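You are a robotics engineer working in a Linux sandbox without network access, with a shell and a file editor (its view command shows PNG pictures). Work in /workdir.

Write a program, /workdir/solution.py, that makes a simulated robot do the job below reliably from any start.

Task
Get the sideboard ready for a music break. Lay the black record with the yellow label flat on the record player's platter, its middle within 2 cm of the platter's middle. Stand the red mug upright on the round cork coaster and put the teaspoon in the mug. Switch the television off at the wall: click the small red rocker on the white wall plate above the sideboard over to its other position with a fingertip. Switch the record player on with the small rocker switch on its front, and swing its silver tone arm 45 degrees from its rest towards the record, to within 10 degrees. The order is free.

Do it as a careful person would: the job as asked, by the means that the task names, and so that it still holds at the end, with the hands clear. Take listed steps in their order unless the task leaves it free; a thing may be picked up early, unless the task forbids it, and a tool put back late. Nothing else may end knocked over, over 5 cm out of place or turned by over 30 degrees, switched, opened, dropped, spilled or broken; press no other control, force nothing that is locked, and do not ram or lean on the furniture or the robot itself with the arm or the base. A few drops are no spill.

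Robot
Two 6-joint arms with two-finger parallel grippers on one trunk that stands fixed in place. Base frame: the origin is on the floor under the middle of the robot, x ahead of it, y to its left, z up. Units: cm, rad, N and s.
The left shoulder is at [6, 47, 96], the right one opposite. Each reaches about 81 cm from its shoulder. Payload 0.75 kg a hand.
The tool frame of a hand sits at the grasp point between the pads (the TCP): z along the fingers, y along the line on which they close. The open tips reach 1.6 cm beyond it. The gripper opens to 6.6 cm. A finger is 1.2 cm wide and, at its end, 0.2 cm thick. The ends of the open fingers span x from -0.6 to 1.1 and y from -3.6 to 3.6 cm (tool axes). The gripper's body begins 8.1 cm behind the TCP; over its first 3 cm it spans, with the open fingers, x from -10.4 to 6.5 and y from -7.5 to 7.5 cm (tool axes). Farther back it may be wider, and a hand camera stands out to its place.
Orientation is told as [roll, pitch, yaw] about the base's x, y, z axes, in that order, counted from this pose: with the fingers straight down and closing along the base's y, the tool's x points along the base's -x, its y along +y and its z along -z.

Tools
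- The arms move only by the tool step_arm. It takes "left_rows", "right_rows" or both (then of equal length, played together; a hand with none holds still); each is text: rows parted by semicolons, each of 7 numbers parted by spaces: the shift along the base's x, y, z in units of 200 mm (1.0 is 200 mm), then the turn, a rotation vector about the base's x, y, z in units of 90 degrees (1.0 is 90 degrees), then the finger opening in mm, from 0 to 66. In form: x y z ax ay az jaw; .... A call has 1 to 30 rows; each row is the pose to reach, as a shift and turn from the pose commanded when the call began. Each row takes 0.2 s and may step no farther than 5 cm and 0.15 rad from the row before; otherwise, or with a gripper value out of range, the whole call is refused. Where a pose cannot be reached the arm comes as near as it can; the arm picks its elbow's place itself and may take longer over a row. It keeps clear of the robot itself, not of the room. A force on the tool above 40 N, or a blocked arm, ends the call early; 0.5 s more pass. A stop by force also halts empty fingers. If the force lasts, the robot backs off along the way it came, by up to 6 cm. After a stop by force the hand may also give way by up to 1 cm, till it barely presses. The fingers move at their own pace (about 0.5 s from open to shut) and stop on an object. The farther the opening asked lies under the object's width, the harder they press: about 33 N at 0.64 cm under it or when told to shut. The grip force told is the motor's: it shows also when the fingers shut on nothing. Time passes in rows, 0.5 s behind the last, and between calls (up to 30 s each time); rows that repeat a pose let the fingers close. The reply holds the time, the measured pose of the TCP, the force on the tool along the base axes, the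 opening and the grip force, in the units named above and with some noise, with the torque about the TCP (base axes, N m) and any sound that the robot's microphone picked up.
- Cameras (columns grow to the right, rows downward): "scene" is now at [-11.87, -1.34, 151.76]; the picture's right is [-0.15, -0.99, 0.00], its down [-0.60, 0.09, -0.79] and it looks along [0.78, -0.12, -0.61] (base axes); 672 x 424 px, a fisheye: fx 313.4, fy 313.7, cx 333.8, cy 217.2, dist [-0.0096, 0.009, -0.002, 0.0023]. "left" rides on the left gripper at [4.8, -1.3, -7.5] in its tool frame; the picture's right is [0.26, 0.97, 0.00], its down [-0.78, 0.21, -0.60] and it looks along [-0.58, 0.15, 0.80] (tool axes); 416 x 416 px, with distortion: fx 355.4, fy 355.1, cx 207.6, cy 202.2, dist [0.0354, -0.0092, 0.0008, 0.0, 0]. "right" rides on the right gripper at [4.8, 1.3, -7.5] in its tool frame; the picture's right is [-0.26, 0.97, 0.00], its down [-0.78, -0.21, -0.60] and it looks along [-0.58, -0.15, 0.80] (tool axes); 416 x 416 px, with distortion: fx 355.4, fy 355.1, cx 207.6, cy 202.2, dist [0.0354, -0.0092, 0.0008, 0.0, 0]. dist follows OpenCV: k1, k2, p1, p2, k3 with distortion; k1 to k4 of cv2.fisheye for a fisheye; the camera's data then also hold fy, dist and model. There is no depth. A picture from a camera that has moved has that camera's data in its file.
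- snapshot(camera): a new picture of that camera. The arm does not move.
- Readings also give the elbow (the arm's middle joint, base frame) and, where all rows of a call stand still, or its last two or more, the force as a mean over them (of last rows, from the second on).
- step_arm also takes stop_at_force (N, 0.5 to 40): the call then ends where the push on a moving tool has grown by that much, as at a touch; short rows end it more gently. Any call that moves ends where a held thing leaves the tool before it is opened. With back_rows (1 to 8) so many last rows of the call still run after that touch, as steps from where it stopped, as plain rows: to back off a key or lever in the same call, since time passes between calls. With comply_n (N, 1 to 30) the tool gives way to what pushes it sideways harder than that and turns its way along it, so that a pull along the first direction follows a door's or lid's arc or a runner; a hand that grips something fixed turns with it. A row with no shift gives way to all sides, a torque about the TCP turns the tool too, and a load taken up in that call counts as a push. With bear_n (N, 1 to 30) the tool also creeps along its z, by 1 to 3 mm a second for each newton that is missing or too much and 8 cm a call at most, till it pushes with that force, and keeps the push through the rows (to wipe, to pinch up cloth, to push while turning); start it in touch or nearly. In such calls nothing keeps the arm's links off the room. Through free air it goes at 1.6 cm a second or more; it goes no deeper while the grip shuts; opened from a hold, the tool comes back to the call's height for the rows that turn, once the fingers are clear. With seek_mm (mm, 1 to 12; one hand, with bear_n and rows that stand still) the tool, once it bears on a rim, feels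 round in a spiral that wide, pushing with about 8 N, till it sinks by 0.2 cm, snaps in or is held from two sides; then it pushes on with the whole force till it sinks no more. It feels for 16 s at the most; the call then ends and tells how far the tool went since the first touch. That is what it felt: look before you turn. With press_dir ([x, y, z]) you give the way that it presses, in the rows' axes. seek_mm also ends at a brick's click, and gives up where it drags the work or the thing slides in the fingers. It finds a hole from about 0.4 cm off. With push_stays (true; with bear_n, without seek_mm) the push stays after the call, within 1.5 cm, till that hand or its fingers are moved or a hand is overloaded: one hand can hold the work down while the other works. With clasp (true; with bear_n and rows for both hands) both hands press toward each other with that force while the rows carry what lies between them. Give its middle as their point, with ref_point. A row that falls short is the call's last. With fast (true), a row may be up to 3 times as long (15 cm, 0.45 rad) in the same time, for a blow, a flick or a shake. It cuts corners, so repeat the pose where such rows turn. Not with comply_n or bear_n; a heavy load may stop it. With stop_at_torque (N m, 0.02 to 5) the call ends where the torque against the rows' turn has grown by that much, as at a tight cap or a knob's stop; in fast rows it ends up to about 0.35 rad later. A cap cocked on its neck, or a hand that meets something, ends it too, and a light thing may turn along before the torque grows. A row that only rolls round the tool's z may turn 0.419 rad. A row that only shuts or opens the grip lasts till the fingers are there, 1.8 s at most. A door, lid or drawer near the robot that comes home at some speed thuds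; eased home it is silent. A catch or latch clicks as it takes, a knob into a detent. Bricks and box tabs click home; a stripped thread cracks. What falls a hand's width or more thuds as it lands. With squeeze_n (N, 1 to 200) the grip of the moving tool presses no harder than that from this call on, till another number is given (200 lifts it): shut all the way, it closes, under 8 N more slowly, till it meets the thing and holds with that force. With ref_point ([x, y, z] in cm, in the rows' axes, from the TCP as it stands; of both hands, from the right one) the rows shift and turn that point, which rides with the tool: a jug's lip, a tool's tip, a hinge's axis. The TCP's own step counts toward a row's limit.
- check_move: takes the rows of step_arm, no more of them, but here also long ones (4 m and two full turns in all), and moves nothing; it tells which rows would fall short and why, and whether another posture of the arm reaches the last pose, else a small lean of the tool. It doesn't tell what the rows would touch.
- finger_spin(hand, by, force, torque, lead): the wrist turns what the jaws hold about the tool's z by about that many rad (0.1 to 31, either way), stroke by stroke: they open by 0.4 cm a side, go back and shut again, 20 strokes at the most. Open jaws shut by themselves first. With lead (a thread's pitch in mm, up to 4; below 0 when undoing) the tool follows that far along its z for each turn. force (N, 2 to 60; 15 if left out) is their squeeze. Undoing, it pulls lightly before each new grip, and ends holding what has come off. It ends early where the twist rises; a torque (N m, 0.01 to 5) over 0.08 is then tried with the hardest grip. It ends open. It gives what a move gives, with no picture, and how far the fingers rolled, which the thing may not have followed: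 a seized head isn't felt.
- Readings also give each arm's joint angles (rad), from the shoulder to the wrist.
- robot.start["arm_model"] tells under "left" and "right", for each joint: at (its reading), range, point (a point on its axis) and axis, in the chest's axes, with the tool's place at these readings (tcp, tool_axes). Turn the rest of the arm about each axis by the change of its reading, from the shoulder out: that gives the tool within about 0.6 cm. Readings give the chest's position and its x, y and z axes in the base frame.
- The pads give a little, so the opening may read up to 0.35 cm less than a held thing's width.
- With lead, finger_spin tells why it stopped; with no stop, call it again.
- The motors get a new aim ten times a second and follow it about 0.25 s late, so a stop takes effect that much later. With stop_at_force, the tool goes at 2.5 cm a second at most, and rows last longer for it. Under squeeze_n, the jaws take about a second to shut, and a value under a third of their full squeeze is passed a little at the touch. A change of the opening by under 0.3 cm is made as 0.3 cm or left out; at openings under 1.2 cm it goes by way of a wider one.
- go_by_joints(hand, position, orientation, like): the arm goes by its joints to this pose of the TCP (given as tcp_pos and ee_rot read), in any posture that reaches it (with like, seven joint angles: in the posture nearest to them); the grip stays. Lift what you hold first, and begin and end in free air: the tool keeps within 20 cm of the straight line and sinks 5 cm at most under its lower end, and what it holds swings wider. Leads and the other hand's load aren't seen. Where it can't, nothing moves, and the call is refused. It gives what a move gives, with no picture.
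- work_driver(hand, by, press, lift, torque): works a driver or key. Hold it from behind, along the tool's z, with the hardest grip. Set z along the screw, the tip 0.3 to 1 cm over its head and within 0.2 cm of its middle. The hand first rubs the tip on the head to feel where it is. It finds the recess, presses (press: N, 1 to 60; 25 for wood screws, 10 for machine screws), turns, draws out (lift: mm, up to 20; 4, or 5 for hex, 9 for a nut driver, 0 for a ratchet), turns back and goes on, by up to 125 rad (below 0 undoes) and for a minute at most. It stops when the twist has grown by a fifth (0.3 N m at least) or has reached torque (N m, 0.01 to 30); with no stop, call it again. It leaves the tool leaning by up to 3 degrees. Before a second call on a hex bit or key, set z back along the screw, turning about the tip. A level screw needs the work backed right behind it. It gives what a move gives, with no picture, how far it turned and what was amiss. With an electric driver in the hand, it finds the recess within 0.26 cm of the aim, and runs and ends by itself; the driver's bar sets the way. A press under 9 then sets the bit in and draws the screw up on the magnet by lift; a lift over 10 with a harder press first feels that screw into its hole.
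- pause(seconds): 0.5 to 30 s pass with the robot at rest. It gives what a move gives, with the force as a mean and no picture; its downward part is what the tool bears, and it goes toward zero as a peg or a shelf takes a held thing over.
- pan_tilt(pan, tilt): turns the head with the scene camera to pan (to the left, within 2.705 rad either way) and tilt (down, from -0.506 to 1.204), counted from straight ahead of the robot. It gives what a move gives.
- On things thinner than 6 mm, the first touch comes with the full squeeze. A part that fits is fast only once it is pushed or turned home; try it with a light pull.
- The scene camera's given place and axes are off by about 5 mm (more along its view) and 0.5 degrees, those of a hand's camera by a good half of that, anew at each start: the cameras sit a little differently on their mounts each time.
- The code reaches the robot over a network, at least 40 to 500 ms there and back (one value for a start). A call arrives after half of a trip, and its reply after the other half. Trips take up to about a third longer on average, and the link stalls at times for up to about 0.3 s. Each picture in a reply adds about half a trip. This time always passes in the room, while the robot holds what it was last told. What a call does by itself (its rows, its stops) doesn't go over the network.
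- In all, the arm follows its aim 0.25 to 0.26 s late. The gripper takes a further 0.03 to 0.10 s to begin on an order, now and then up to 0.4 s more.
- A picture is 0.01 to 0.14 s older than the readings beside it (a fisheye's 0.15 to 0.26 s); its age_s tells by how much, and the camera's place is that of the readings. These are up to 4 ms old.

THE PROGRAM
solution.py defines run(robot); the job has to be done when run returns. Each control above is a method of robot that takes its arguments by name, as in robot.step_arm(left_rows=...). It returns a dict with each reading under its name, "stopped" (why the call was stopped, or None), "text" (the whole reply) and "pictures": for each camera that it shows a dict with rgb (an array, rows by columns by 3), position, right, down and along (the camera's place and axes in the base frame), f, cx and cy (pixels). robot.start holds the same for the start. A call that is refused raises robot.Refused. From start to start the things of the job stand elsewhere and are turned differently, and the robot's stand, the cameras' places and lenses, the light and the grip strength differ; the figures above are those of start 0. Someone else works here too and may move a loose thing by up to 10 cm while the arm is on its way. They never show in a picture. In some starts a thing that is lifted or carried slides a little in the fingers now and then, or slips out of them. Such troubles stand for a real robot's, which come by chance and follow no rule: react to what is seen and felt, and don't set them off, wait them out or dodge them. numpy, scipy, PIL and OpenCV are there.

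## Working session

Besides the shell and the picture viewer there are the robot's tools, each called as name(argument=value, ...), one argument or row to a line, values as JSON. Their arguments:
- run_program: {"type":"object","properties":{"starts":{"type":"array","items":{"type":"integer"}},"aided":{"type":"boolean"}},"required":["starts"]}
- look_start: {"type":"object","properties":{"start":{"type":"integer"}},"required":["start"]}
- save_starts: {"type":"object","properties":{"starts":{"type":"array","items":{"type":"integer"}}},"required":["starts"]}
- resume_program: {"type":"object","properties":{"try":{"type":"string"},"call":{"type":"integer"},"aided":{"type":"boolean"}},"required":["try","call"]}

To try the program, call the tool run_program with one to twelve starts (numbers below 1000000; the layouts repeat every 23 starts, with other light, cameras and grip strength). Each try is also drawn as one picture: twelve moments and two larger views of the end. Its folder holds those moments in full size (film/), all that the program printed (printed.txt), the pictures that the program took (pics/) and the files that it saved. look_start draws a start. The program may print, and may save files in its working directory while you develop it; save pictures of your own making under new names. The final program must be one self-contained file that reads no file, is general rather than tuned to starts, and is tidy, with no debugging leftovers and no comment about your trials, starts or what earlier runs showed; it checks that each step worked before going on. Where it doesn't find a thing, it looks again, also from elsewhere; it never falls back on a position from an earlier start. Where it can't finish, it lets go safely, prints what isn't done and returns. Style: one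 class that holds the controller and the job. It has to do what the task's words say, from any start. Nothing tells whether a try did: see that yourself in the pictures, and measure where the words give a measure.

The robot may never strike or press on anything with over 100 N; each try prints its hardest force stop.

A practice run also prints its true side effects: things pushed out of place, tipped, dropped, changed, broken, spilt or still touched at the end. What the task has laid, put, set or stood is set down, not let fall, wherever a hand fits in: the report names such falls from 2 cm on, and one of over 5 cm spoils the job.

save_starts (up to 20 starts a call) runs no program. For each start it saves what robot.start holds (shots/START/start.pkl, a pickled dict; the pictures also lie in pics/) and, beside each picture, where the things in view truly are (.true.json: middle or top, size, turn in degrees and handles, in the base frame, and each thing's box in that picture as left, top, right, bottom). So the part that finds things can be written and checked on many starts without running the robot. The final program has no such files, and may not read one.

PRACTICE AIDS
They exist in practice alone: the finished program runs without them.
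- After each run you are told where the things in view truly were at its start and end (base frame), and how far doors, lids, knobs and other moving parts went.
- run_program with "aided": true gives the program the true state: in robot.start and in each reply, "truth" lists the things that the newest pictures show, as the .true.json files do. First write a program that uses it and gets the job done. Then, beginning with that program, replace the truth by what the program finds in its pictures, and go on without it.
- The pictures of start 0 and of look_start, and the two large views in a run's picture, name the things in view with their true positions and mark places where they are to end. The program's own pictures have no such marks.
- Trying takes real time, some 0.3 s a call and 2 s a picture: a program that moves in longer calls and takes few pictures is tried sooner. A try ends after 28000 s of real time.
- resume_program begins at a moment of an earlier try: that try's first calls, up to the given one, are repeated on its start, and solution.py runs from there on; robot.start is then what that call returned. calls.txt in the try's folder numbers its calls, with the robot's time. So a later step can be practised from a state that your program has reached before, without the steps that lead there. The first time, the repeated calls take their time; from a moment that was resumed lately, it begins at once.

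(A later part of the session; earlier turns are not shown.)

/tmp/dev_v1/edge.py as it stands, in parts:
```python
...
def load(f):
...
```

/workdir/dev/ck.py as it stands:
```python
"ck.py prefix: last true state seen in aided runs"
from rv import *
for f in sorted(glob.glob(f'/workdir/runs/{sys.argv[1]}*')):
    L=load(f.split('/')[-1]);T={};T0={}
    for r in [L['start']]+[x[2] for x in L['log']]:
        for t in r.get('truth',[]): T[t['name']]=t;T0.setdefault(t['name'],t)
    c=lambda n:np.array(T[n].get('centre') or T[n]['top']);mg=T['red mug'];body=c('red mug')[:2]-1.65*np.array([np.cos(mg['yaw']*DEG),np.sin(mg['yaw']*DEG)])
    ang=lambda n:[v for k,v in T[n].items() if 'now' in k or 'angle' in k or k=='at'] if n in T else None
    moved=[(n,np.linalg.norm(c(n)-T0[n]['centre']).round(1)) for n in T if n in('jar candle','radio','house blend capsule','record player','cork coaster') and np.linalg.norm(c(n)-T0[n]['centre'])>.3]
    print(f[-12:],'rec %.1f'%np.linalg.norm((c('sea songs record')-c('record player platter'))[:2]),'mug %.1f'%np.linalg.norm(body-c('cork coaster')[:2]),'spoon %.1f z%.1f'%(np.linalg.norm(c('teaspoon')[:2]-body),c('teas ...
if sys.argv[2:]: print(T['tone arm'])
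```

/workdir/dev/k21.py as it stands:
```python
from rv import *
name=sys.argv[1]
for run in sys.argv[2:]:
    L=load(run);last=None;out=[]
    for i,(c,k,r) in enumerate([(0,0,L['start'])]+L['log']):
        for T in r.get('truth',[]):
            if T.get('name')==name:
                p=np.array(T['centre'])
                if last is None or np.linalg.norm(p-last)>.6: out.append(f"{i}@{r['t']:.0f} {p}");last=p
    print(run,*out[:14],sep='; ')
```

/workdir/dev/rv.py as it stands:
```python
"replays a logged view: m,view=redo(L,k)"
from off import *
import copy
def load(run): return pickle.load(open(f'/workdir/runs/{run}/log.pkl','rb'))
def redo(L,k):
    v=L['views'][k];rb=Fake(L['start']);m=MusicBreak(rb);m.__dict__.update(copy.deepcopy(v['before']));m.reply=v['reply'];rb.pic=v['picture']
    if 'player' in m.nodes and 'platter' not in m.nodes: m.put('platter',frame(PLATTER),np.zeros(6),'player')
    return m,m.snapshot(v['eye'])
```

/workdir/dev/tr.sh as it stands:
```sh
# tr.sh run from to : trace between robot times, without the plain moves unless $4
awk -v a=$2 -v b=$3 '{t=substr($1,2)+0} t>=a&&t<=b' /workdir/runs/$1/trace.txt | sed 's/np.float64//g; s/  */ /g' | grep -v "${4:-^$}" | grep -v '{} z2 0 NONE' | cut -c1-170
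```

run_program(
  starts=[223,228,231,234,235,236,237,238,239,240,241,242],
  aided=true,
)

```text
start 223: the program ran to its end; ended at 279 s after 167 calls; force stops 0; side effects: none; picture: runs/019_start223/film.png
truly, at the start (base frame, cm): sea songs record middle [60.0, -31.0, 78.1], turned 90.0 degrees; record player platter top [52.4, 16.0, 76.4], turned 90.0 degrees; red mug middle [38.1, -47.0, 73.5], turned -98.0 degrees; cork coaster middle [56.4, -16.7, 69.3], turned -161.0 degrees; teaspoon middle [46.1, -27.2, 69.3], turned 13.0 degrees; television fused spur switch middle [75.4, -29.3, 96.8], turned to 12.0 degrees (shut -12.0, open 12.0); record player switch middle [38.9, 0.0, 72.4], turned to -12.0 degrees (shut -12.0, open 12.0); tone arm middle [50.9, 0.0, 77.7], turned to 0.0 degrees (shut 0.0, open 55.0); platter middle [52.4, 16.0, 75.8], turned to 0.0 degrees (shut 0.0, open 360.0); record player middle [52.4, 12.0, 72.9], turned -90.0 degrees
truly, at the end (base frame, cm): sea songs record middle [53.0, 15.3, 76.5], turned -72.0 degrees; record player platter top [52.4, 16.0, 76.4], turned -137.0 degrees; red mug middle [58.6, -17.1, 74.1], turned -21.0 degrees; cork coaster middle [56.4, -16.7, 69.3], turned -161.0 degrees; teaspoon middle [58.9, -16.9, 76.1], turned 75.0 degrees; record player switch middle [38.9, 0.0, 72.4], turned to 12.0 degrees (shut -12.0, open 12.0); tone arm middle [54.0, 7.2, 77.7], turned to 46.0 degrees (shut 0.0, open 55.0); volume dial middle [47.4, -59.0, 73.5], turned to 0.0 degrees (shut 0.0, open 240.0); television button middle [70.9, -64.0, 110.5], slid to -0.0 (shut 0.0, open 0.2); house blend capsule middle [40.0, -58.0, 70.3], turned 90.0 degrees; tuning dial middle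 [47.4, -65.0, 73.5], turned to 0.0 degrees (shut 0.0, open 270.0); radio middle [54.4, -56.0, 85.5], turned -90.0 degrees
truly, parts that move: television fused spur switch turns from -12 (shut) to 12 (open) degrees: 12 at the start, -12 to 12 on the way, -12 at the end; record player switch turns from -12 (shut) to 12 (open) degrees: -12 at the start, -12 to 12 on the way, 12 at the end; tone arm turns from 0 (shut) to 55 (open) degrees: 0 at the start, 0 to 46 on the way, 46 at the end; platter turns from 0 (shut) to 360 (open) degrees: 0 at the start, -3077.4 to 3.5 on the way, -3077.4 at the end; volume dial turns from 0 (shut) to 240 (open) degrees: 0 at the start, 0 to 0 on the way, 0 at the end; tuning dial turns from 0 (shut) to 270 (open) degrees: 0 at the start, 0 to 0 on the way, 0 at the end; television button slides from 0 (shut) to 2 (open) mm: -0 at the start, -0 to -0 on the way, -0 at the end; left games cupboard door turns from 0 (shut) to 95 (open) degrees: 0 at the start, 0 to 0 on the way, 0 at the end

start 228: the program ran to its end; ended at 308 s after 177 calls; force stops 0; side effects: none; picture: runs/019_start228/film.png
truly, at the start (base frame, cm): sea songs record middle [60.0, -26.0, 78.1], turned 90.0 degrees; record player platter top [52.4, 21.0, 76.4], turned 90.0 degrees; red mug middle [39.4, -40.4, 73.5], turned -47.0 degrees; cork coaster middle [59.7, -14.9, 69.3], turned -176.0 degrees; teaspoon middle [44.6, -20.7, 69.3], turned -137.0 degrees; television fused spur switch middle [75.4, -24.3, 96.8], turned to 12.0 degrees (shut -12.0, open 12.0); record player switch middle [38.9, 5.0, 72.4], turned to -12.0 degrees (shut -12.0, open 12.0); tone arm middle [50.9, 5.0, 77.7], turned to 0.0 degrees (shut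 0.0, open 55.0); platter middle [52.4, 21.0, 75.8], turned to 0.0 degrees (shut 0.0, open 360.0); record player middle [52.4, 17.0, 72.9], turned -90.0 degrees
truly, at the end (base frame, cm): sea songs record middle [52.3, 21.2, 76.5], turned 27.0 degrees; record player platter top [52.4, 21.0, 76.4], turned -35.0 degrees; red mug middle [60.1, -13.3, 74.1], turned 76.0 degrees; cork coaster middle [59.7, -14.9, 69.3], turned -176.0 degrees; record player switch middle [38.9, 5.0, 72.4], turned to 12.0 degrees (shut -12.0, open 12.0); tone arm middle [53.9, 12.1, 77.7], turned to 45.3 degrees (shut 0.0, open 55.0); television button middle [70.9, -59.0, 110.5], slid to -0.0 (shut 0.0, open 0.2); tuning dial middle [47.4, -60.0, 73.5], turned to 0.0 degrees (shut 0.0, open 270.0); volume dial middle [47.4, -54.0, 73.5], turned to 0.0 degrees (shut 0.0, open 240.0); house blend capsule middle [40.0, -53.0, 70.3], turned 90.0 degrees; radio middle [54.4, -51.0, 85.5], turned -90.0 degrees
truly, parts that move: television fused spur switch turns from -12 (shut) to 12 (open) degrees: 12 at the start, -12 to 12 on the way, -12 at the end; record player switch turns from -12 (shut) to 12 (open) degrees: -12 at the start, -12 to 12 on the way, 12 at the end; tone arm turns from 0 (shut) to 55 (open) degrees: 0 at the start, 0 to 45.3 on the way, 45.3 at the end; platter turns from 0 (shut) to 360 (open) degrees: 0 at the start, -3675.6 to 0 on the way, -3675.6 at the end; tuning dial turns from 0 (shut) to 270 (open) degrees: 0 at the start, 0 to 0 on the way, 0 at the end; volume dial turns from 0 (shut) to 240 (open) degrees: 0 at the start, 0 to 0 on the way, 0 at the end; television button slides from 0 (shut) to 2 (open) mm: -0 at the start, -0 to -0 on the way, -0 at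 the end; left games cupboard door turns from 0 (shut) to 95 (open) degrees: 0 at the start, 0 to 0 on the way, 0 at the end

start 231: the program ran to its end; ended at 291 s after 177 calls; force stops 0; side effects: none; picture: runs/019_start231/film.png
truly, at the start (base frame, cm): sea songs record middle [65.0, -36.0, 78.1], turned 90.0 degrees; record player platter top [57.4, 11.0, 76.4], turned 90.0 degrees; red mug middle [48.8, -35.6, 73.5], turned -68.0 degrees; cork coaster middle [61.9, -19.8, 69.3], turned 51.0 degrees; teaspoon middle [45.6, -20.9, 69.3], turned -75.0 degrees; television fused spur switch middle [80.4, -34.3, 96.8], turned to 12.0 degrees (shut -12.0, open 12.0); record player switch middle [43.9, -5.0, 72.4], turned to -12.0 degrees (shut -12.0, open 12.0); tone arm middle [55.9, -5.0, 77.7], turned to 0.0 degrees (shut 0.0, open 55.0); platter middle [57.4, 11.0, 75.8], turned to 0.0 degrees (shut 0.0, open 360.0); record player middle [57.4, 7.0, 72.9], turned -90.0 degrees
truly, at the end (base frame, cm): sea songs record middle [57.5, 10.7, 76.5], turned -165.0 degrees; record player platter top [57.4, 11.0, 76.4], turned 132.0 degrees; red mug middle [63.5, -20.4, 74.1], turned -24.0 degrees; cork coaster middle [61.9, -19.8, 69.3], turned 51.0 degrees; teaspoon middle [64.1, -19.7, 76.2], turned 81.0 degrees; television fused spur switch middle [80.4, -34.3, 96.8], turned to -12.0 degrees (shut -12.0, open 12.0); tone arm middle [58.9, 2.0, 77.7], turned to 45.0 degrees (shut 0.0, open 55.0); house blend capsule middle [45.0, -63.0, 70.3], turned 90.0 degrees; volume dial middle [52.4, -64.0, 73.5], turned to 0.0 degrees (shut 0.0, open 240.0)
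truly, parts that move: television fused spur switch turns from -12 (shut) to 12 (open) degrees: 12 at the start, -12 to 12 on the way, -12 at the end; record player switch turns from -12 (shut) to 12 (open) degrees: -12 at the start, -12 to 12 on the way, 12 at the end; tone arm turns from 0 (shut) to 55 (open) degrees: 0 at the start, 0 to 45 on the way, 45 at the end; platter turns from 0 (shut) to 360 (open) degrees: 0 at the start, -1812.8 to 2 on the way, -1812.8 at the end; volume dial turns from 0 (shut) to 240 (open) degrees: 0 at the start, 0 to 0 on the way, 0 at the end; tuning dial turns from 0 (shut) to 270 (open) degrees: 0 at the start, 0 to 0 on the way, 0 at the end; left games cupboard door turns from 0 (shut) to 95 (open) degrees: 0 at the start, 0 to 0 on the way, 0 at the end; right games cupboard door turns from 0 (shut) to 95 (open) degrees: 0 at the start, 0 to 0 on the way, 0 at the end

start 234: the program ran to its end; ended at 355 s after 169 calls; force stops 0; side effects: none; picture: runs/019_start234/film.png
truly, at the start (base frame, cm): sea songs record middle [60.0, -31.0, 78.1], turned 90.0 degrees; record player platter top [52.4, 16.0, 76.4], turned 90.0 degrees; red mug middle [40.2, -45.8, 73.5], turned 53.0 degrees; cork coaster middle [51.6, -15.5, 69.3], turned -157.0 degrees; teaspoon middle [44.8, -27.3, 69.3], turned -113.0 degrees; television fused spur switch middle [75.4, -29.3, 96.8], turned to 12.0 degrees (shut -12.0, open 12.0); record player switch middle [38.9, 0.0, 72.4], turned to -12.0 degrees (shut -12.0, open 12.0); tone arm middle [50.9, 0.0, 77.7], turned to 0.0 degrees (shut 0.0, open 55.0); platter middle [52.4, 16.0, 75.8], turned to 0.0 degrees (shut 0.0, open 360.0); record player middle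 [52.4, 12.0, 72.9], turned -90.0 degrees
truly, at the end (base frame, cm): sea songs record middle [51.5, 16.2, 76.5], turned 139.0 degrees; record player platter top [52.4, 16.0, 76.4], turned 81.0 degrees; red mug middle [51.5, -13.9, 74.1], turned 110.0 degrees; cork coaster middle [51.7, -15.5, 69.3], turned -157.0 degrees; record player switch middle [38.9, 0.0, 72.4], turned to 12.0 degrees (shut -12.0, open 12.0); tone arm middle [53.8, 7.0, 77.7], turned to 44.6 degrees (shut 0.0, open 55.0); volume dial middle [47.4, -59.0, 73.5], turned to 0.0 degrees (shut 0.0, open 240.0); television button middle [70.9, -64.0, 110.5], slid to -0.0 (shut 0.0, open 0.2); house blend capsule middle [40.0, -58.0, 70.3], turned 90.0 degrees; tuning dial middle [47.4, -65.0, 73.5], turned to 0.0 degrees (shut 0.0, open 270.0); radio middle [54.4, -56.0, 85.5], turned -90.0 degrees
truly, parts that move: television fused spur switch turns from -12 (shut) to 12 (open) degrees: 12 at the start, -12 to 12 on the way, -12 at the end; record player switch turns from -12 (shut) to 12 (open) degrees: -12 at the start, -12 to 12 on the way, 12 at the end; tone arm turns from 0 (shut) to 55 (open) degrees: 0 at the start, 0 to 44.6 on the way, 44.6 at the end; platter turns from 0 (shut) to 360 (open) degrees: 0 at the start, -3664.8 to 4.5 on the way, -3664.8 at the end; volume dial turns from 0 (shut) to 240 (open) degrees: 0 at the start, 0 to 0 on the way, 0 at the end; tuning dial turns from 0 (shut) to 270 (open) degrees: 0 at the start, 0 to 0 on the way, 0 at the end; television button slides from 0 (shut) to 2 (open) mm: -0 at the start, -0 to -0 on the way, -0 at the end; left games cupboard door turns from 0 (shut) to 95 (open) degrees: 0 at the start, 0 to 0 on the way, 0 at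 the end

start 235: the program ran to its end; ended at 328 s after 185 calls; force stops 0; side effects: none; picture: runs/019_start235/film.png
truly, at the start (base frame, cm): sea songs record middle [60.0, -31.0, 78.1], turned 90.0 degrees; record player platter top [52.4, 16.0, 76.4], turned 90.0 degrees; red mug middle [41.5, -46.3, 73.5], turned -91.0 degrees; cork coaster middle [52.3, -14.7, 69.3], turned 147.0 degrees; teaspoon middle [40.9, -35.1, 69.3], turned -98.0 degrees; television fused spur switch middle [75.4, -29.3, 96.8], turned to 12.0 degrees (shut -12.0, open 12.0); record player switch middle [38.9, 0.0, 72.4], turned to -12.0 degrees (shut -12.0, open 12.0); tone arm middle [50.9, 0.0, 77.7], turned to 0.0 degrees (shut 0.0, open 55.0); radio middle [54.4, -56.0, 85.5], turned -90.0 degrees; platter middle [52.4, 16.0, 75.8], turned to 0.0 degrees (shut 0.0, open 360.0); jar candle middle [60.0, -31.0, 73.5], turned 90.0 degrees; record player middle [52.4, 12.0, 72.9], turned -90.0 degrees; volume dial middle [47.4, -59.0, 73.5], turned to 0.0 degrees (shut 0.0, open 240.0)
truly, at the end (base frame, cm): sea songs record middle [52.2, 16.3, 76.5], turned 119.0 degrees; record player platter top [52.4, 16.0, 76.4], turned 60.0 degrees; red mug middle [53.2, -15.7, 74.1], turned -51.0 degrees; cork coaster middle [52.3, -14.7, 69.3], turned 147.0 degrees; teaspoon middle [53.0, -12.9, 76.0], turned 148.0 degrees; record player switch middle [38.9, 0.0, 72.4], turned to 12.0 degrees (shut -12.0, open 12.0); tone arm middle [53.8, 7.0, 77.7], turned to 44.6 degrees (shut 0.0, open 55.0); television button middle [70.9, -64.0, 110.5], slid to -0.0 (shut 0.0, open 0.2); volume dial middle [47.4, -59.0, 73.5], turned to 0.0 degrees (shut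 0.0, open 240.0); tuning dial middle [47.4, -65.0, 73.5], turned to 0.0 degrees (shut 0.0, open 270.0); house blend capsule middle [40.0, -58.0, 70.3], turned 90.0 degrees; radio middle [54.4, -56.0, 85.5], turned -90.0 degrees
truly, parts that move: television fused spur switch turns from -12 (shut) to 12 (open) degrees: 12 at the start, -12 to 12 on the way, -12 at the end; record player switch turns from -12 (shut) to 12 (open) degrees: -12 at the start, -12 to 12 on the way, 12 at the end; tone arm turns from 0 (shut) to 55 (open) degrees: 0 at the start, 0 to 44.6 on the way, 44.6 at the end; platter turns from 0 (shut) to 360 (open) degrees: 0 at the start, -3028.4 to 4.5 on the way, -3028.4 at the end; volume dial turns from 0 (shut) to 240 (open) degrees: 0 at the start, 0 to 0 on the way, 0 at the end; tuning dial turns from 0 (shut) to 270 (open) degrees: 0 at the start, 0 to 0 on the way, 0 at the end; television button slides from 0 (shut) to 2 (open) mm: -0 at the start, -0 to -0 on the way, -0 at the end; left games cupboard door turns from 0 (shut) to 95 (open) degrees: 0 at the start, 0 to 0 on the way, 0 at the end

start 236: the program ran to its end; ended at 319 s after 170 calls; force stops 0; side effects: none; picture: runs/019_start236/film.png
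truly, at the start (base frame, cm): sea songs record middle [65.0, -31.0, 78.1], turned 90.0 degrees; record player platter top [57.4, 16.0, 76.4], turned 90.0 degrees; red mug middle [46.8, -41.7, 73.5], turned -88.0 degrees; cork coaster middle [58.3, -15.3, 69.3], turned 39.0 degrees; teaspoon middle [45.8, -26.6, 69.3], turned 3.0 degrees; television fused spur switch middle [80.4, -29.3, 96.8], turned to 12.0 degrees (shut -12.0, open 12.0); record player switch middle [43.9, 0.0, 72.4], turned to -12.0 degrees (shut -12.0, open 12.0); tone arm middle [55.9, 0.0, 77.7], turned to 0.0 degrees (shut 0.0, open 55.0); platter middle [57.4, 16.0, 75.8], turned to 0.0 degrees (shut 0.0, open 360.0)
truly, at the end (base frame, cm): sea songs record middle [57.0, 16.7, 76.5], turned 70.0 degrees; record player platter top [57.4, 16.0, 76.4], turned 0.0 degrees; red mug middle [59.9, -15.8, 74.1], turned -17.0 degrees; cork coaster middle [58.3, -15.3, 69.3], turned 39.0 degrees; teaspoon middle [60.1, -15.7, 76.0], turned 73.0 degrees; record player switch middle [43.9, 0.0, 72.4], turned to 12.0 degrees (shut -12.0, open 12.0); tone arm middle [59.2, 7.4, 77.7], turned to 47.7 degrees (shut 0.0, open 55.0); house blend capsule middle [45.0, -58.0, 70.3], turned 90.0 degrees; volume dial middle [52.4, -59.0, 73.5], turned to 0.0 degrees (shut 0.0, open 240.0); tuning dial middle [52.4, -65.0, 73.5], turned to 0.0 degrees (shut 0.0, open 270.0)
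truly, parts that move: television fused spur switch turns from -12 (shut) to 12 (open) degrees: 12 at the start, -12 to 12 on the way, -12 at the end; record player switch turns from -12 (shut) to 12 (open) degrees: -12 at the start, -12 to 12 on the way, 12 at the end; tone arm turns from 0 (shut) to 55 (open) degrees: 0 at the start, 0 to 47.7 on the way, 47.7 at the end; platter turns from 0 (shut) to 360 (open) degrees: 0 at the start, -3838.5 to 0 on the way, -3838.5 at the end; volume dial turns from 0 (shut) to 240 (open) degrees: 0 at the start, 0 to 0 on the way, 0 at the end; tuning dial turns from 0 (shut) to 270 (open) degrees: 0 at the start, 0 to 0 on the way, 0 at the end; left games cupboard door turns from 0 (shut) to 95 (open) degrees: 0 at the start, 0 to 0 on the way, 0 at the end; record drawer slides from 0 (shut) to 300 (open) mm: 0 at the start, 0 to 0 on the way, 0 at the end

start 237: the program ran to its end; ended at 343 s after 182 calls; force stops 0; side effects: none; picture: runs/019_start237/film.png
truly, at the start (base frame, cm): sea songs record middle [65.0, -31.0, 78.1], turned 90.0 degrees; record player platter top [57.4, 16.0, 76.4], turned 90.0 degrees; red mug middle [45.0, -46.4, 73.5], turned -134.0 degrees; cork coaster middle [63.4, -13.6, 69.3], turned -66.0 degrees; teaspoon middle [45.8, -29.2, 69.3], turned 39.0 degrees; record player switch middle [43.9, 0.0, 72.4], turned to -12.0 degrees (shut -12.0, open 12.0); tone arm middle [55.9, 0.0, 77.7], turned to 0.0 degrees (shut 0.0, open 55.0); platter middle [57.4, 16.0, 75.8], turned to 0.0 degrees (shut 0.0, open 360.0); record player middle [57.4, 12.0, 72.9], turned -90.0 degrees
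truly, at the end (base frame, cm): sea songs record middle [58.1, 15.8, 76.5], turned -54.0 degrees; record player platter top [57.4, 16.0, 76.4], turned -118.0 degrees; red mug middle [62.4, -14.9, 74.1], turned -140.0 degrees; cork coaster middle [63.4, -13.6, 69.3], turned -66.0 degrees; teaspoon middle [65.4, -14.1, 76.1], turned 83.0 degrees; record player switch middle [43.9, 0.0, 72.4], turned to 12.0 degrees (shut -12.0, open 12.0); tone arm middle [58.5, 6.7, 77.7], turned to 41.9 degrees (shut 0.0, open 55.0); house blend capsule middle [45.0, -58.0, 70.3], turned 90.0 degrees; volume dial middle [52.4, -59.0, 73.5], turned to 0.0 degrees (shut 0.0, open 240.0); tuning dial middle [52.4, -65.0, 73.5], turned to 0.0 degrees (shut 0.0, open 270.0)
truly, parts that move: record player switch turns from -12 (shut) to 12 (open) degrees: -12 at the start, -12 to 12 on the way, 12 at the end; tone arm turns from 0 (shut) to 55 (open) degrees: 0 at the start, 0 to 44.1 on the way, 41.9 at the end; platter turns from 0 (shut) to 360 (open) degrees: 0 at the start, -3647.4 to 2.8 on the way, -3647.4 at the end; volume dial turns from 0 (shut) to 240 (open) degrees: 0 at the start, 0 to 0 on the way, 0 at the end; tuning dial turns from 0 (shut) to 270 (open) degrees: 0 at the start, 0 to 0 on the way, 0 at the end; left games cupboard door turns from 0 (shut) to 95 (open) degrees: 0 at the start, 0 to 0 on the way, 0 at the end; record drawer slides from 0 (shut) to 300 (open) mm: 0 at the start, 0 to 0 on the way, 0 at the end; right games cupboard door turns from 0 (shut) to 95 (open) degrees: 0 at the start, 0 to 0 on the way, 0 at the end
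Trouble: the mug is no longer where it was
Trouble: the fingers missed the tone arm's pin

start 238: the program ran to its end; ended at 313 s after 171 calls; force stops 0; side effects: none; picture: runs/019_start238/film.png
truly, at the start (base frame, cm): sea songs record middle [60.0, -31.0, 78.1], turned 90.0 degrees; record player platter top [52.4, 16.0, 76.4], turned 90.0 degrees; red mug middle [41.3, -42.5, 73.5], turned 1.0 degrees; cork coaster middle [52.4, -15.5, 69.3], turned 5.0 degrees; teaspoon middle [40.5, -30.7, 69.3], turned -91.0 degrees; television fused spur switch middle [75.4, -29.3, 96.8], turned to 12.0 degrees (shut -12.0, open 12.0); record player switch middle [38.9, 0.0, 72.4], turned to -12.0 degrees (shut -12.0, open 12.0); tone arm middle [50.9, 0.0, 77.7], turned to 0.0 degrees (shut 0.0, open 55.0); platter middle [52.4, 16.0, 75.8], turned to 0.0 degrees (shut 0.0, open 360.0); radio middle [54.4, -56.0, 85.5], turned -90.0 degrees; record player middle [52.4, 12.0, 72.9], turned -90.0 degrees; volume dial middle [47.4, -59.0, 73.5], turned to 0.0 degrees (shut 0.0, open 240.0)
truly, at the end (base frame, cm): sea songs record middle [52.4, 16.4, 76.5], turned 62.0 degrees; record player platter top [52.4, 16.0, 76.4], turned -1.0 degrees; red mug middle [52.9, -13.9, 74.1], turned 64.0 degrees; cork coaster middle [52.4, -15.5, 69.3], turned 5.0 degrees; teaspoon middle [54.0, -15.8, 76.1], turned 80.0 degrees; record player switch middle [38.9, 0.0, 72.4], turned to 12.0 degrees (shut -12.0, open 12.0); tone arm middle [53.9, 7.1, 77.7], turned to 45.2 degrees (shut 0.0, open 55.0); volume dial middle [47.4, -59.0, 73.5], turned to 0.0 degrees (shut 0.0, open 240.0); television button middle [70.9, -64.0, 110.5], slid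 to -0.0 (shut 0.0, open 0.2); house blend capsule middle [40.0, -58.0, 70.3], turned 90.0 degrees; tuning dial middle [47.4, -65.0, 73.5], turned to 0.0 degrees (shut 0.0, open 270.0); radio middle [54.4, -56.0, 85.5], turned -90.0 degrees
truly, parts that move: television fused spur switch turns from -12 (shut) to 12 (open) degrees: 12 at the start, -12 to 12 on the way, -12 at the end; record player switch turns from -12 (shut) to 12 (open) degrees: -12 at the start, -12 to 12 on the way, 12 at the end; tone arm turns from 0 (shut) to 55 (open) degrees: 0 at the start, 0 to 45.2 on the way, 45.2 at the end; platter turns from 0 (shut) to 360 (open) degrees: 0 at the start, -3326.1 to 3 on the way, -3326.1 at the end; volume dial turns from 0 (shut) to 240 (open) degrees: 0 at the start, 0 to 0 on the way, 0 at the end; tuning dial turns from 0 (shut) to 270 (open) degrees: 0 at the start, 0 to 0 on the way, 0 at the end; television button slides from 0 (shut) to 2 (open) mm: -0 at the start, -0 to -0 on the way, -0 at the end; right games cupboard door turns from 0 (shut) to 95 (open) degrees: 0 at the start, 0 to 0 on the way, 0 at the end

start 239: the program ran to its end; ended at 301 s after 167 calls; force stops 0; side effects: none; picture: runs/019_start239/film.png
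truly, at the start (base frame, cm): sea songs record middle [60.0, -31.0, 78.1], turned 90.0 degrees; record player platter top [52.4, 16.0, 76.4], turned 90.0 degrees; red mug middle [39.6, -32.1, 73.5], turned 146.0 degrees; cork coaster middle [60.6, -19.1, 69.3], turned -73.0 degrees; teaspoon middle [45.3, -13.6, 69.3], turned 64.0 degrees; television fused spur switch middle [75.4, -29.3, 96.8], turned to 12.0 degrees (shut -12.0, open 12.0); record player switch middle [38.9, 0.0, 72.4], turned to -12.0 degrees (shut -12.0, open 12.0); tone arm middle [50.9, 0.0, 77.7], turned to 0.0 degrees (shut 0.0, open 55.0); platter middle [52.4, 16.0, 75.8], turned to 0.0 degrees (shut 0.0, open 360.0); record player middle [52.4, 12.0, 72.9], turned -90.0 degrees
truly, at the end (base frame, cm): sea songs record middle [52.5, 16.2, 76.5], turned 67.0 degrees; record player platter top [52.4, 16.0, 76.4], turned -6.0 degrees; red mug middle [59.0, -19.8, 74.1], turned -157.0 degrees; cork coaster middle [60.6, -19.1, 69.3], turned -73.0 degrees; teaspoon middle [62.5, -19.7, 76.1], turned 70.0 degrees; record player switch middle [38.9, 0.0, 72.4], turned to 12.0 degrees (shut -12.0, open 12.0); tone arm middle [53.8, 7.0, 77.7], turned to 44.9 degrees (shut 0.0, open 55.0); volume dial middle [47.4, -59.0, 73.5], turned to 0.0 degrees (shut 0.0, open 240.0); television button middle [70.9, -64.0, 110.5], slid to -0.0 (shut 0.0, open 0.2); house blend capsule middle [40.0, -58.0, 70.3], turned 90.0 degrees; tuning dial middle [47.4, -65.0, 73.5], turned to 0.0 degrees (shut 0.0, open 270.0); radio middle [54.4, -56.0, 85.5], turned -90.0 degrees
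truly, parts that move: television fused spur switch turns from -12 (shut) to 12 (open) degrees: 12 at the start, -12 to 12 on the way, -12 at the end; record player switch turns from -12 (shut) to 12 (open) degrees: -12 at the start, -12 to 12 on the way, 12 at the end; tone arm turns from 0 (shut) to 55 (open) degrees: 0 at the start, 0 to 44.9 on the way, 44.9 at the end; platter turns from 0 (shut) to 360 (open) degrees: 0 at the start, 0 to 1.6 on the way, 1.6 at the end; volume dial turns from 0 (shut) to 240 (open) degrees: 0 at the start, 0 to 0 on the way, 0 at the end; tuning dial turns from 0 (shut) to 270 (open) degrees: 0 at the start, 0 to 0 on the way, 0 at the end; television button slides from 0 (shut) to 2 (open) mm: -0 at the start, -0 to -0 on the way, -0 at the end; left games cupboard door turns from 0 (shut) to 95 (open) degrees: 0 at the start, 0 to 0 on the way, 0 at the end

start 240: the program ran to its end; ended at 297 s after 177 calls; force stops 0; side effects: none; picture: runs/019_start240/film.png
truly, at the start (base frame, cm): sea songs record middle [60.0, -31.0, 78.1], turned 90.0 degrees; record player platter top [52.4, 16.0, 76.4], turned 90.0 degrees; red mug middle [38.3, -47.8, 73.5], turned -85.0 degrees; cork coaster middle [62.8, -12.9, 69.3], turned -135.0 degrees; teaspoon middle [47.6, -24.4, 69.3], turned 179.0 degrees; television fused spur switch middle [75.4, -29.3, 96.8], turned to 12.0 degrees (shut -12.0, open 12.0); record player switch middle [38.9, 0.0, 72.4], turned to -12.0 degrees (shut -12.0, open 12.0); tone arm middle [50.9, 0.0, 77.7], turned to 0.0 degrees (shut 0.0, open 55.0); platter middle [52.4, 16.0, 75.8], turned to 0.0 degrees (shut 0.0, open 360.0); record player middle [52.4, 12.0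, 72.9], turned -90.0 degrees; jar candle middle [60.0, -31.0, 73.5], turned 90.0 degrees; radio middle [54.4, -56.0, 85.5], turned -90.0 degrees; volume dial middle [47.4, -59.0, 73.5], turned to 0.0 degrees (shut 0.0, open 240.0)
truly, at the end (base frame, cm): sea songs record middle [51.8, 15.7, 76.5], turned 167.0 degrees; record player platter top [52.4, 16.0, 76.4], turned 106.0 degrees; red mug middle [63.8, -14.5, 74.1], turned -63.0 degrees; cork coaster middle [62.8, -12.9, 69.3], turned -135.0 degrees; record player switch middle [38.9, 0.0, 72.4], turned to 12.0 degrees (shut -12.0, open 12.0); tone arm middle [53.9, 7.1, 77.7], turned to 45.3 degrees (shut 0.0, open 55.0); television button middle [70.9, -64.0, 110.5], slid to -0.0 (shut 0.0, open 0.2); volume dial middle [47.4, -59.0, 73.5], turned to 0.0 degrees (shut 0.0, open 240.0); tuning dial middle [47.4, -65.0, 73.5], turned to 0.0 degrees (shut 0.0, open 270.0); house blend capsule middle [40.0, -58.0, 70.3], turned 90.0 degrees; radio middle [54.4, -56.0, 85.5], turned -90.0 degrees
truly, parts that move: television fused spur switch turns from -12 (shut) to 12 (open) degrees: 12 at the start, -12 to 12 on the way, -12 at the end; record player switch turns from -12 (shut) to 12 (open) degrees: -12 at the start, -12 to 12 on the way, 12 at the end; tone arm turns from 0 (shut) to 55 (open) degrees: 0 at the start, 0 to 45.3 on the way, 45.3 at the end; platter turns from 0 (shut) to 360 (open) degrees: 0 at the start, -3681.9 to 3 on the way, -3681.9 at the end; volume dial turns from 0 (shut) to 240 (open) degrees: 0 at the start, 0 to 0 on the way, 0 at the end; tuning dial turns from 0 (shut) to 270 (open) degrees: 0 at the start, 0 to 0 on the way, 0 at the end; television button slides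 from 0 (shut) to 2 (open) mm: -0 at the start, -0 to -0 on the way, -0 at the end; left games cupboard door turns from 0 (shut) to 95 (open) degrees: 0 at the start, 0 to 0 on the way, 0 at the end
Trouble: the mug is no longer where it was
Trouble: cannot make out how the player rocker stands

start 241: the program ran to its end; ended at 386 s after 210 calls; force stops 0; side effects: none; picture: runs/019_start241/film.png
truly, at the start (base frame, cm): sea songs record middle [60.0, -31.0, 78.1], turned 90.0 degrees; record player platter top [52.4, 16.0, 76.4], turned 90.0 degrees; red mug middle [37.5, -47.3, 73.5], turned -94.0 degrees; cork coaster middle [65.6, -13.1, 69.3], turned 48.0 degrees; teaspoon middle [38.3, -26.5, 69.3], turned -146.0 degrees; television fused spur switch middle [75.4, -29.3, 96.8], turned to 12.0 degrees (shut -12.0, open 12.0); record player switch middle [38.9, 0.0, 72.4], turned to -12.0 degrees (shut -12.0, open 12.0); tone arm middle [50.9, 0.0, 77.7], turned to 0.0 degrees (shut 0.0, open 55.0); platter middle [52.4, 16.0, 75.8], turned to 0.0 degrees (shut 0.0, open 360.0); record player middle [52.4, 12.0, 72.9], turned -90.0 degrees
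truly, at the end (base frame, cm): sea songs record middle [52.7, 15.3, 76.5], turned -114.0 degrees; record player platter top [52.4, 16.0, 76.4], turned -178.0 degrees; red mug middle [66.5, -12.7, 74.1], turned 15.0 degrees; cork coaster middle [65.7, -13.0, 69.3], turned 48.0 degrees; teaspoon middle [66.3, -11.9, 76.1], turned 136.0 degrees; television fused spur switch middle [75.4, -29.3, 96.8], turned to -12.0 degrees (shut -12.0, open 12.0); record player switch middle [38.9, 0.0, 72.4], turned to 12.0 degrees (shut -12.0, open 12.0); tone arm middle [53.9, 7.1, 77.7], turned to 45.2 degrees (shut 0.0, open 55.0); television button middle [70.9, -64.0, 110.5], slid to -0.0 (shut 0.0, open 0.2); volume dial middle [47.4, -59.0, 73.5], turned to 0.0 degrees (shut 0.0, open 240.0); house blend capsule middle [40.0, -58.0, 70.3], turned 90.0 degrees; tuning dial middle [47.4, -65.0, 73.5], turned to 0.0 degrees (shut 0.0, open 270.0); radio middle [54.4, -56.0, 85.5], turned -90.0 degrees
truly, parts that move: television fused spur switch turns from -12 (shut) to 12 (open) degrees: 12 at the start, -12 to 12 on the way, -12 at the end; record player switch turns from -12 (shut) to 12 (open) degrees: -12 at the start, -12 to 12 on the way, 12 at the end; tone arm turns from 0 (shut) to 55 (open) degrees: 0 at the start, 0 to 45.2 on the way, 45.2 at the end; platter turns from 0 (shut) to 360 (open) degrees: 0 at the start, -2098.2 to 0.1 on the way, -2098.2 at the end; volume dial turns from 0 (shut) to 240 (open) degrees: 0 at the start, 0 to 0 on the way, 0 at the end; tuning dial turns from 0 (shut) to 270 (open) degrees: 0 at the start, 0 to 0 on the way, 0 at the end; television button slides from 0 (shut) to 2 (open) mm: -0 at the start, -0 to -0 on the way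, -0 at the end; left games cupboard door turns from 0 (shut) to 95 (open) degrees: 0 at the start, 0 to 0 on the way, 0 at the end
Trouble: the spoon is no longer where it was
Trouble: the spoon is no longer where it was

start 242: the program ran to its end; ended at 428 s after 203 calls; force stops 0; side effects: none; picture: runs/019_start242/film.png
truly, at the start (base frame, cm): sea songs record middle [60.0, -31.0, 78.1], turned 90.0 degrees; record player platter top [52.4, 16.0, 76.4], turned 90.0 degrees; red mug middle [39.3, -45.4, 73.5], turned -165.0 degrees; cork coaster middle [57.6, -20.3, 69.3], turned 99.0 degrees; teaspoon middle [44.3, -21.1, 69.3], turned 82.0 degrees; television fused spur switch middle [75.4, -29.3, 96.8], turned to 12.0 degrees (shut -12.0, open 12.0); record player switch middle [38.9, 0.0, 72.4], turned to -12.0 degrees (shut -12.0, open 12.0); tone arm middle [50.9, 0.0, 77.7], turned to 0.0 degrees (shut 0.0, open 55.0); platter middle [52.4, 16.0, 75.8], turned to 0.0 degrees (shut 0.0, open 360.0); record player middle [52.4, 12.0, 72.9], turned -90.0 degrees
truly, at the end (base frame, cm): sea songs record middle [52.6, 16.0, 76.5], turned -31.0 degrees; record player platter top [52.4, 16.0, 76.4], turned -94.0 degrees; red mug middle [56.1, -20.9, 74.1], turned -150.0 degrees; cork coaster middle [57.6, -20.3, 69.3], turned 99.0 degrees; teaspoon middle [59.0, -21.0, 76.0], turned 61.0 degrees; record player switch middle [38.9, 0.0, 72.4], turned to 12.0 degrees (shut -12.0, open 12.0); tone arm middle [54.1, 7.3, 77.7], turned to 46.8 degrees (shut 0.0, open 55.0); television button middle [70.9, -64.0, 110.5], slid to -0.0 (shut 0.0, open 0.2); volume dial middle [47.4, -59.0, 73.5], turned to 0.0 degrees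 (shut 0.0, open 240.0); tuning dial middle [47.4, -65.0, 73.5], turned to 0.0 degrees (shut 0.0, open 270.0); house blend capsule middle [40.0, -58.0, 70.3], turned 90.0 degrees; radio middle [54.4, -56.0, 85.5], turned -90.0 degrees
truly, parts that move: television fused spur switch turns from -12 (shut) to 12 (open) degrees: 12 at the start, -12 to 12 on the way, -12 at the end; record player switch turns from -12 (shut) to 12 (open) degrees: -12 at the start, -12 to 12 on the way, 12 at the end; tone arm turns from 0 (shut) to 55 (open) degrees: 0 at the start, 0 to 46.9 on the way, 46.8 at the end; platter turns from 0 (shut) to 360 (open) degrees: 0 at the start, -3394.8 to 1.5 on the way, -3394.8 at the end; volume dial turns from 0 (shut) to 240 (open) degrees: 0 at the start, 0 to 0 on the way, 0 at the end; tuning dial turns from 0 (shut) to 270 (open) degrees: 0 at the start, 0 to 0 on the way, 0 at the end; television button slides from 0 (shut) to 2 (open) mm: -0 at the start, -0 to -0 on the way, -0 at the end; right games cupboard door turns from 0 (shut) to 95 (open) degrees: 0 at the start, 0 to 0 on the way, 0 at the end
Trouble: the spoon is no longer where it was
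Trouble: the left arm was stopped in row 18 (left hand): the held thing left the tool; the commanded pose is now the measured one
```

```bash
cd /workdir/dev; export OMP_NUM_THREADS=1 OPENBLAS_NUM_THREADS=1; python3 ck.py 019; grep -n '!!' ../runs/019*/trace.txt | cut -c9-130; grep -h -c 'spoon_has_slid True' ../runs/019*/trace.txt | tr '\n' ' '; grep -h -c 'spoon_shows False' ../runs/019*/trace.txt | tr '\n' ' '; python3 k21.py 'record player platter' 019_start239 | tail -4
```

```text
019_start223 rec 1.0 mug 0.7 spoon 1.9 z76.1 [-12.0] [12.0] [46.0] []
019_start228 rec 0.2 mug 0.0 spoon 2.0 z76.1 [-12.0] [12.0] [45.3] []
019_start231 rec 0.4 mug 0.1 spoon 2.1 z76.2 [-12.0] [12.0] [45.0] []
019_start234 rec 0.9 mug 0.4 spoon 1.7 z76.0 [-12.0] [12.0] [44.6] []
019_start235 rec 0.4 mug 0.3 spoon 1.7 z76.0 [-12.0] [12.0] [44.6] []
019_start236 rec 0.7 mug 0.0 spoon 1.8 z76.0 [-12.0] [12.0] [47.7] []
019_start237 rec 0.8 mug 0.4 spoon 1.8 z76.1 [-12.0] [12.0] [41.9] []
019_start238 rec 0.4 mug 0.3 spoon 1.9 z76.1 [-12.0] [12.0] [45.2] []
019_start239 rec 0.2 mug 0.1 spoon 2.1 z76.1 [-12.0] [12.0] [44.9] []
019_start240 rec 0.7 mug 0.3 spoon 2.0 z76.2 [-12.0] [12.0] [45.3] []
019_start241 rec 0.7 mug 0.8 spoon 1.9 z76.1 [-12.0] [12.0] [45.2] []
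019_start242 rec 0.2 mug 0.2 spoon 1.7 z76.0 [-12.0] [12.0] [46.8] []
019_start237/trace.txt:101:[95] !! RuntimeError('the mug is no longer where it was')
019_start237/trace.txt:314:[268] !! RuntimeError("the fingers missed the tone arm's pin")
019_start240/trace.txt:109:[87] !! RuntimeError('the mug is no longer where it was')
019_start240/trace.txt:367:[283] !! RuntimeError('cannot make out how the player rocker stands')
019_start241/trace.txt:222:[180] !! RuntimeError('the spoon is no longer where it was')
019_start241/trace.txt:239:[203] !! RuntimeError('the spoon is no longer where it was')
019_start242/trace.txt:230:[240] !! RuntimeError('the spoon is no longer where it was')
019_start242/trace.txt:380:[372] !! RuntimeError('the left arm was stopped in row 18 (left hand): the held thing left the 
0 0 0 0 0 0 0 0 0 0 0 0 0 0 0 0 0 0 0 0 0 0 0 0 Traceback (most recent call last):
  File "/workdir/dev/k21.py", line 8, in <module>
    p=np.array(T['centre'])
               ~^^^^^^^^^^
KeyError: 'centre'
```

View /workdir/runs/019_start242/film.png

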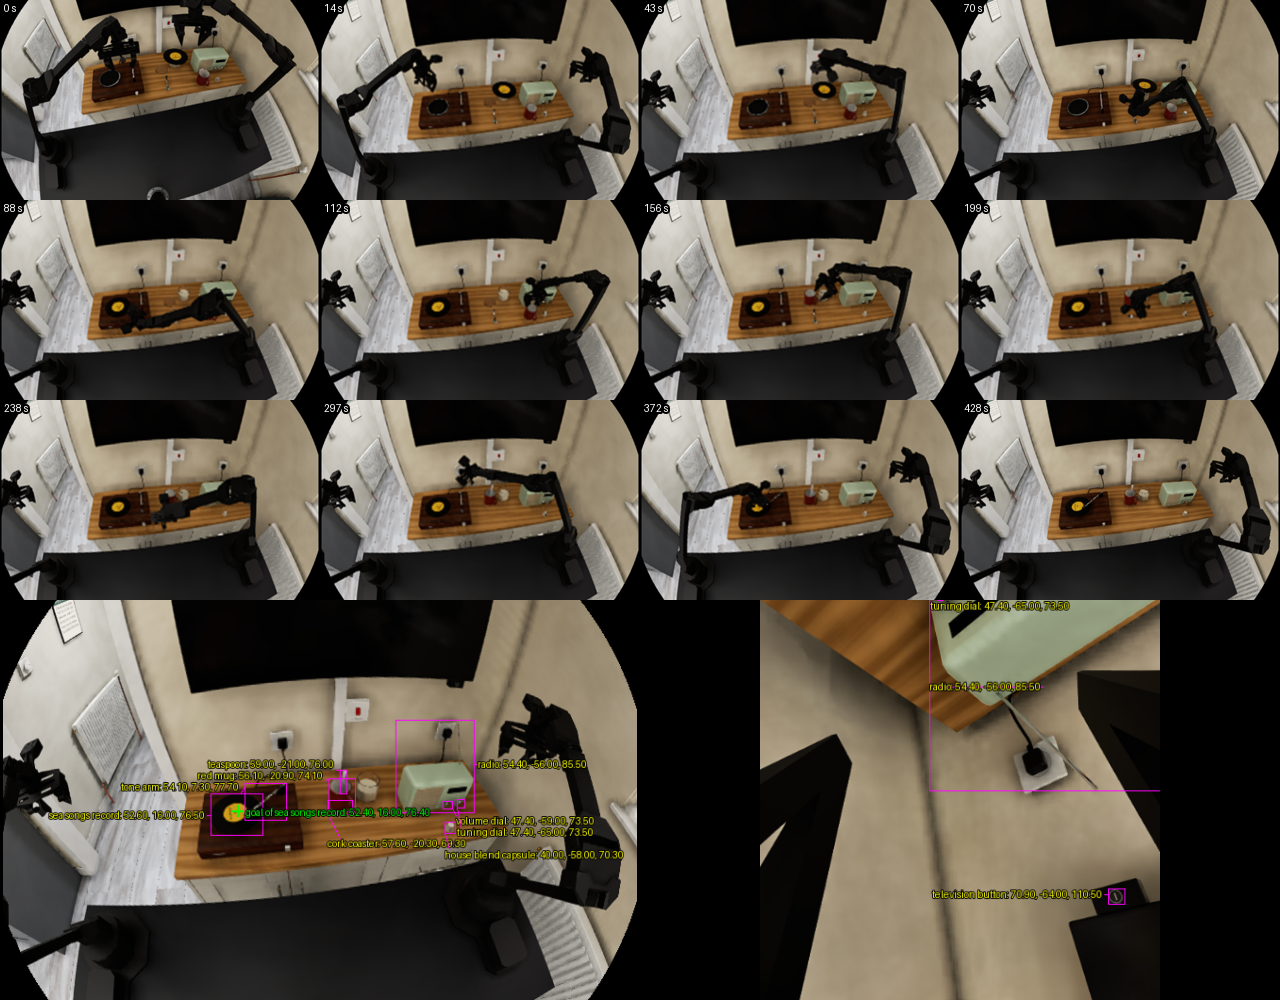

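```bash
cd /workdir/dev; export OMP_NUM_THREADS=1 OPENBLAS_NUM_THREADS=1; sh tr.sh 019_start237 250 305 'glide err'; echo; sh tr.sh 019_start242 355 392 'glide err'; python3 - <<'E'
import pickle
for r,a,b in(('019_start237',255,305),('019_start242',360,392)):
    L=pickle.load(open(f'/workdir/runs/{r}/log.pkl','rb'))
    print([(round(e[2]['t']),[t.get('value',t.get('turned_to',t)) if 0 else {k:v for k,v in t.items() if k in('at','value','position','angle','joint','open')} for t in e[2].get('truth',[]) if t['name']=='tone arm']) for e in L['log'] if a<e[2]['t']<b][:3])
    print([t for t in L['log'][-1][2]['truth'] if t['name']=='tone arm'])
E
```

```text
[251] 91 go_b r [ 30.66 -56.76 111.24] jaw 6.57 F [8.7, -1.9, 9.4] 
[254] 92 go_b l [44.45 11.67 95.63] jaw 6.6 F [-13.0, 13.2, -2.2] 
[254] view 42 left {'player': 0.82, 'wall rocker': 1.0, 'record': 0.83} z2 5 ok
[254] turn 42 white 0.5 0.82
[254] << tone_arm_angle -0.008726646259971648
[254] >> swing_tone_arm -0.008726646259971648
[256] 93 go_b l [49.62 1.91 85.69] jaw 6.6 F [-14.6, 16.8, 2.5] 
[256] view 43 left {'player': 0.77} z2 0 ok
[258] 94 step l [49.84 1.53 85.73] jaw 3.01 F [-4.5, 4.4, 3.6] 
[259] 95 step l [50.91 0.58 82.16] jaw 3.01 F [-16.9, 18.6, 1.8] 
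[260] 96 step l [51.3 0.56 82.34] jaw 3.01 F [-18.4, 18.5, 3.2] 
[262] 97 step l [51.3 0.53 80.15] jaw 3.01 F [0.0, -1.1, 5.0] 
[268] 98 step l [51.54 0.55 80.31] jaw 2.29 F [6.0, -7.0, 8.0] 
[268] !! RuntimeError("the fingers missed the tone arm's pin")
[270] 99 step l [51.63 0.58 80.42] jaw 2.57 F [6.5, -4.8, -0.3] 
[272] 100 step l [50.64 1.37 88.52] jaw 2.57 F [18.3, -17.9, -3.9] 
[274] 101 step l [50.62 1.4 88.5 ] jaw 6.57 F [4.6, -5.2, 1.2] 
[274] >> tone_arm_angle
[276] 102 go_b l [49.33 10.32 98.96] jaw 6.57 F [-1.3, 0.4, -9.0] 
[276] view 44 left {'player': 1.0, 'record': 0.82} z2 3 ok
[276] turn 44 white -2.5 0.79
[276] << tone_arm_angle 0.04363323129985824
[276] >> swing_tone_arm 0.04363323129985824
[279] 103 go_b l [49.73 2.75 85.69] jaw 6.57 F [1.2, -0.2, 5.5] 
[279] view 45 left {'player': 0.86} z2 0 ok
[281] 104 step l [49.73 2.66 85.26] jaw 2.98 F [-2.3, 1.8, 3.0] 
[282] 105 step l [51.24 1.28 82.38] jaw 2.98 F [-17.6, 17.1, 2.0] 
[284] 106 step l [51.3 1.32 80.44] jaw 2.98 F [-2.9, 1.7, 6.7] 
[286] 107 step l [51.17 1.21 80.44] jaw 0.74 F [-6.2, 5.5, 6.0] 
[290] 108 step l [55.6 11.41 80.42] jaw 0.71 F [-17.7, 10.6, 4.4] 
[291] 109 step l [55.61 11.42 80.42] jaw 2.6 F [1.3, -0.4, -0.3] 
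[294] 110 step l [54.71 12.54 88.12] jaw 2.6 F [17.8, -12.8, -5.3] 
[296] 111 step l [54.7 12.63 88.13] jaw 6.6 F [0.2, -0.1, -0.2] 
[296] >> tone_arm_angle
[298] 112 go_b l [51.21 18.23 95.46] jaw 6.6 F [-1.9, 0.9, -9.2] 
[298] view 46 left {'player': 0.81, 'wall rocker': 1.0, 'record': 0.91} z2 1 ok
[298] turn 46 white -41.5 0.88
[298] << tone_arm_angle 0.7243116395776468
[298] >> rocker_lean player rocker
[301] 113 go_b l [39.07 4.64 80.54] jaw 6.6 F [1.4, -2.8, 5.6] 
[301] match {'player rocker': (1.0)}
[301] match {'player rocker': (1.0)}
[301] match {'player rocker': (1.0)}
[301] match {'player rocker': (1.0)}
[301] match {'player rocker': (1.0)}
[301] view 47 left {'player rocker': 1.0} z2 1 ok
[301] << rocker_lean 0.2080773998441206
[301] >> press_rocker player rocker 1.0
[305] 114 go_b l [ 48.64 37.26 100.75] jaw 6.6 F [15.6, -7.2, 0.3] 

[356] 114 go_b l [44.72 1.57 86.22] jaw 6.61 F [-14.1, 18.2, 0.2] 
[356] view 55 left {'player': 1.0} z2 0 ok
[359] 115 step l [44.72 1.39 86.07] jaw 3.0 F [-12.3, 16.2, 1.8] 
[360] 116 step l [45.55 0.63 82.41] jaw 3.0 F [-15.7, 18.8, 2.7] 
[362] 117 step l [45.76 0.65 80.65] jaw 3.0 F [4.1, -4.5, 5.7] 
[363] 118 step l [45.46 0.85 80.02] jaw 3.0 F [9.6, -11.3, -0.1] 
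[366] 119 step l [45.18 0.75 80.05] jaw 0.73 F [10.7, -15.1, 2.1] 
[372] 120 step l [49.72 12.37 80.09] jaw 0.0 F [4.3, -4.3, 1.1] stopped in row 18 (left hand): the held thing left the tool; the commanded pose is now the measured one
[372] !! RuntimeError('the left arm was stopped in row 18 (left hand): the held thing left the tool; the commanded pose is now the measured one')
[374] 121 step l [49.7 12.36 80.07] jaw 2.6 F [4.8, -3.9, 0.6] 
[376] 122 step l [48.92 12.94 87.38] jaw 2.6 F [-1.3, 1.1, -9.0] 
[378] 123 step l [48.98 12.96 87.56] jaw 6.61 F [4.5, -4.0, -8.1] 
[378] >> tone_arm_angle
[380] 124 go_b l [38.63 11.77 95.59] jaw 6.61 F [13.2, -14.3, 0.9] 
[380] view 56 left {'player': 0.95, 'wall rocker': 1.0, 'record': 0.87} z2 8 ok
[380] turn 56 white -48.0 0.83
[380] << tone_arm_angle 0.8377580409572782
[380] >> rocker_lean player rocker
[382] 125 go_b l [34.66 5.86 80.99] jaw 6.61 F [2.9, -3.8, 5.2] 
[382] match {'player rocker': (1.0)}
[382] match {'player rocker': (1.0)}
[382] match {'player rocker': (1.0)}
[382] match {'player rocker': (1.0)}
[382] match {'player rocker': (1.0)}
[382] view 57 left {'player rocker': 1.0} z2 0 ok
[382] << rocker_lean 0.2005894281749266
[382] >> press_rocker player rocker 1.0
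[388] 126 go_b l [ 31.1 54.96 111.32] jaw 6.61 F [9.8, 1.2, 6.1] 
[390] 127 go_b r [ 47.93 -35.89 101.63] jaw 6.61 F [-12.0, -4.9, -4.0] 
[392] 128 go_b r [34.18 0.42 81.96] jaw 6.61 F [-5.9, -15.2, 4.6] 
[(256, [{}]), (258, [{}]), (259, [{}])]
[{'name': 'tone arm', 'centre': [58.5, 6.7, 77.7], 'handles': [[54.4, 10.4, 79.3]], 'moves': 'turns', 'axis': [0.0, 0.0, -1.0], 'pivot': [65.9, 0.0, 77.0], 'now': 41.9, 'shut_open': [0.0, 55.0]}]
[(360, [{}]), (362, [{}]), (363, [{}])]
[{'name': 'tone arm', 'centre': [54.1, 7.3, 77.7], 'handles': [[50.3, 11.3, 79.3]], 'moves': 'turns', 'axis': [0.0, 0.0, -1.0], 'pivot': [60.9, 0.0, 77.0], 'now': 46.8, 'shut_open': [0.0, 55.0]}]
```

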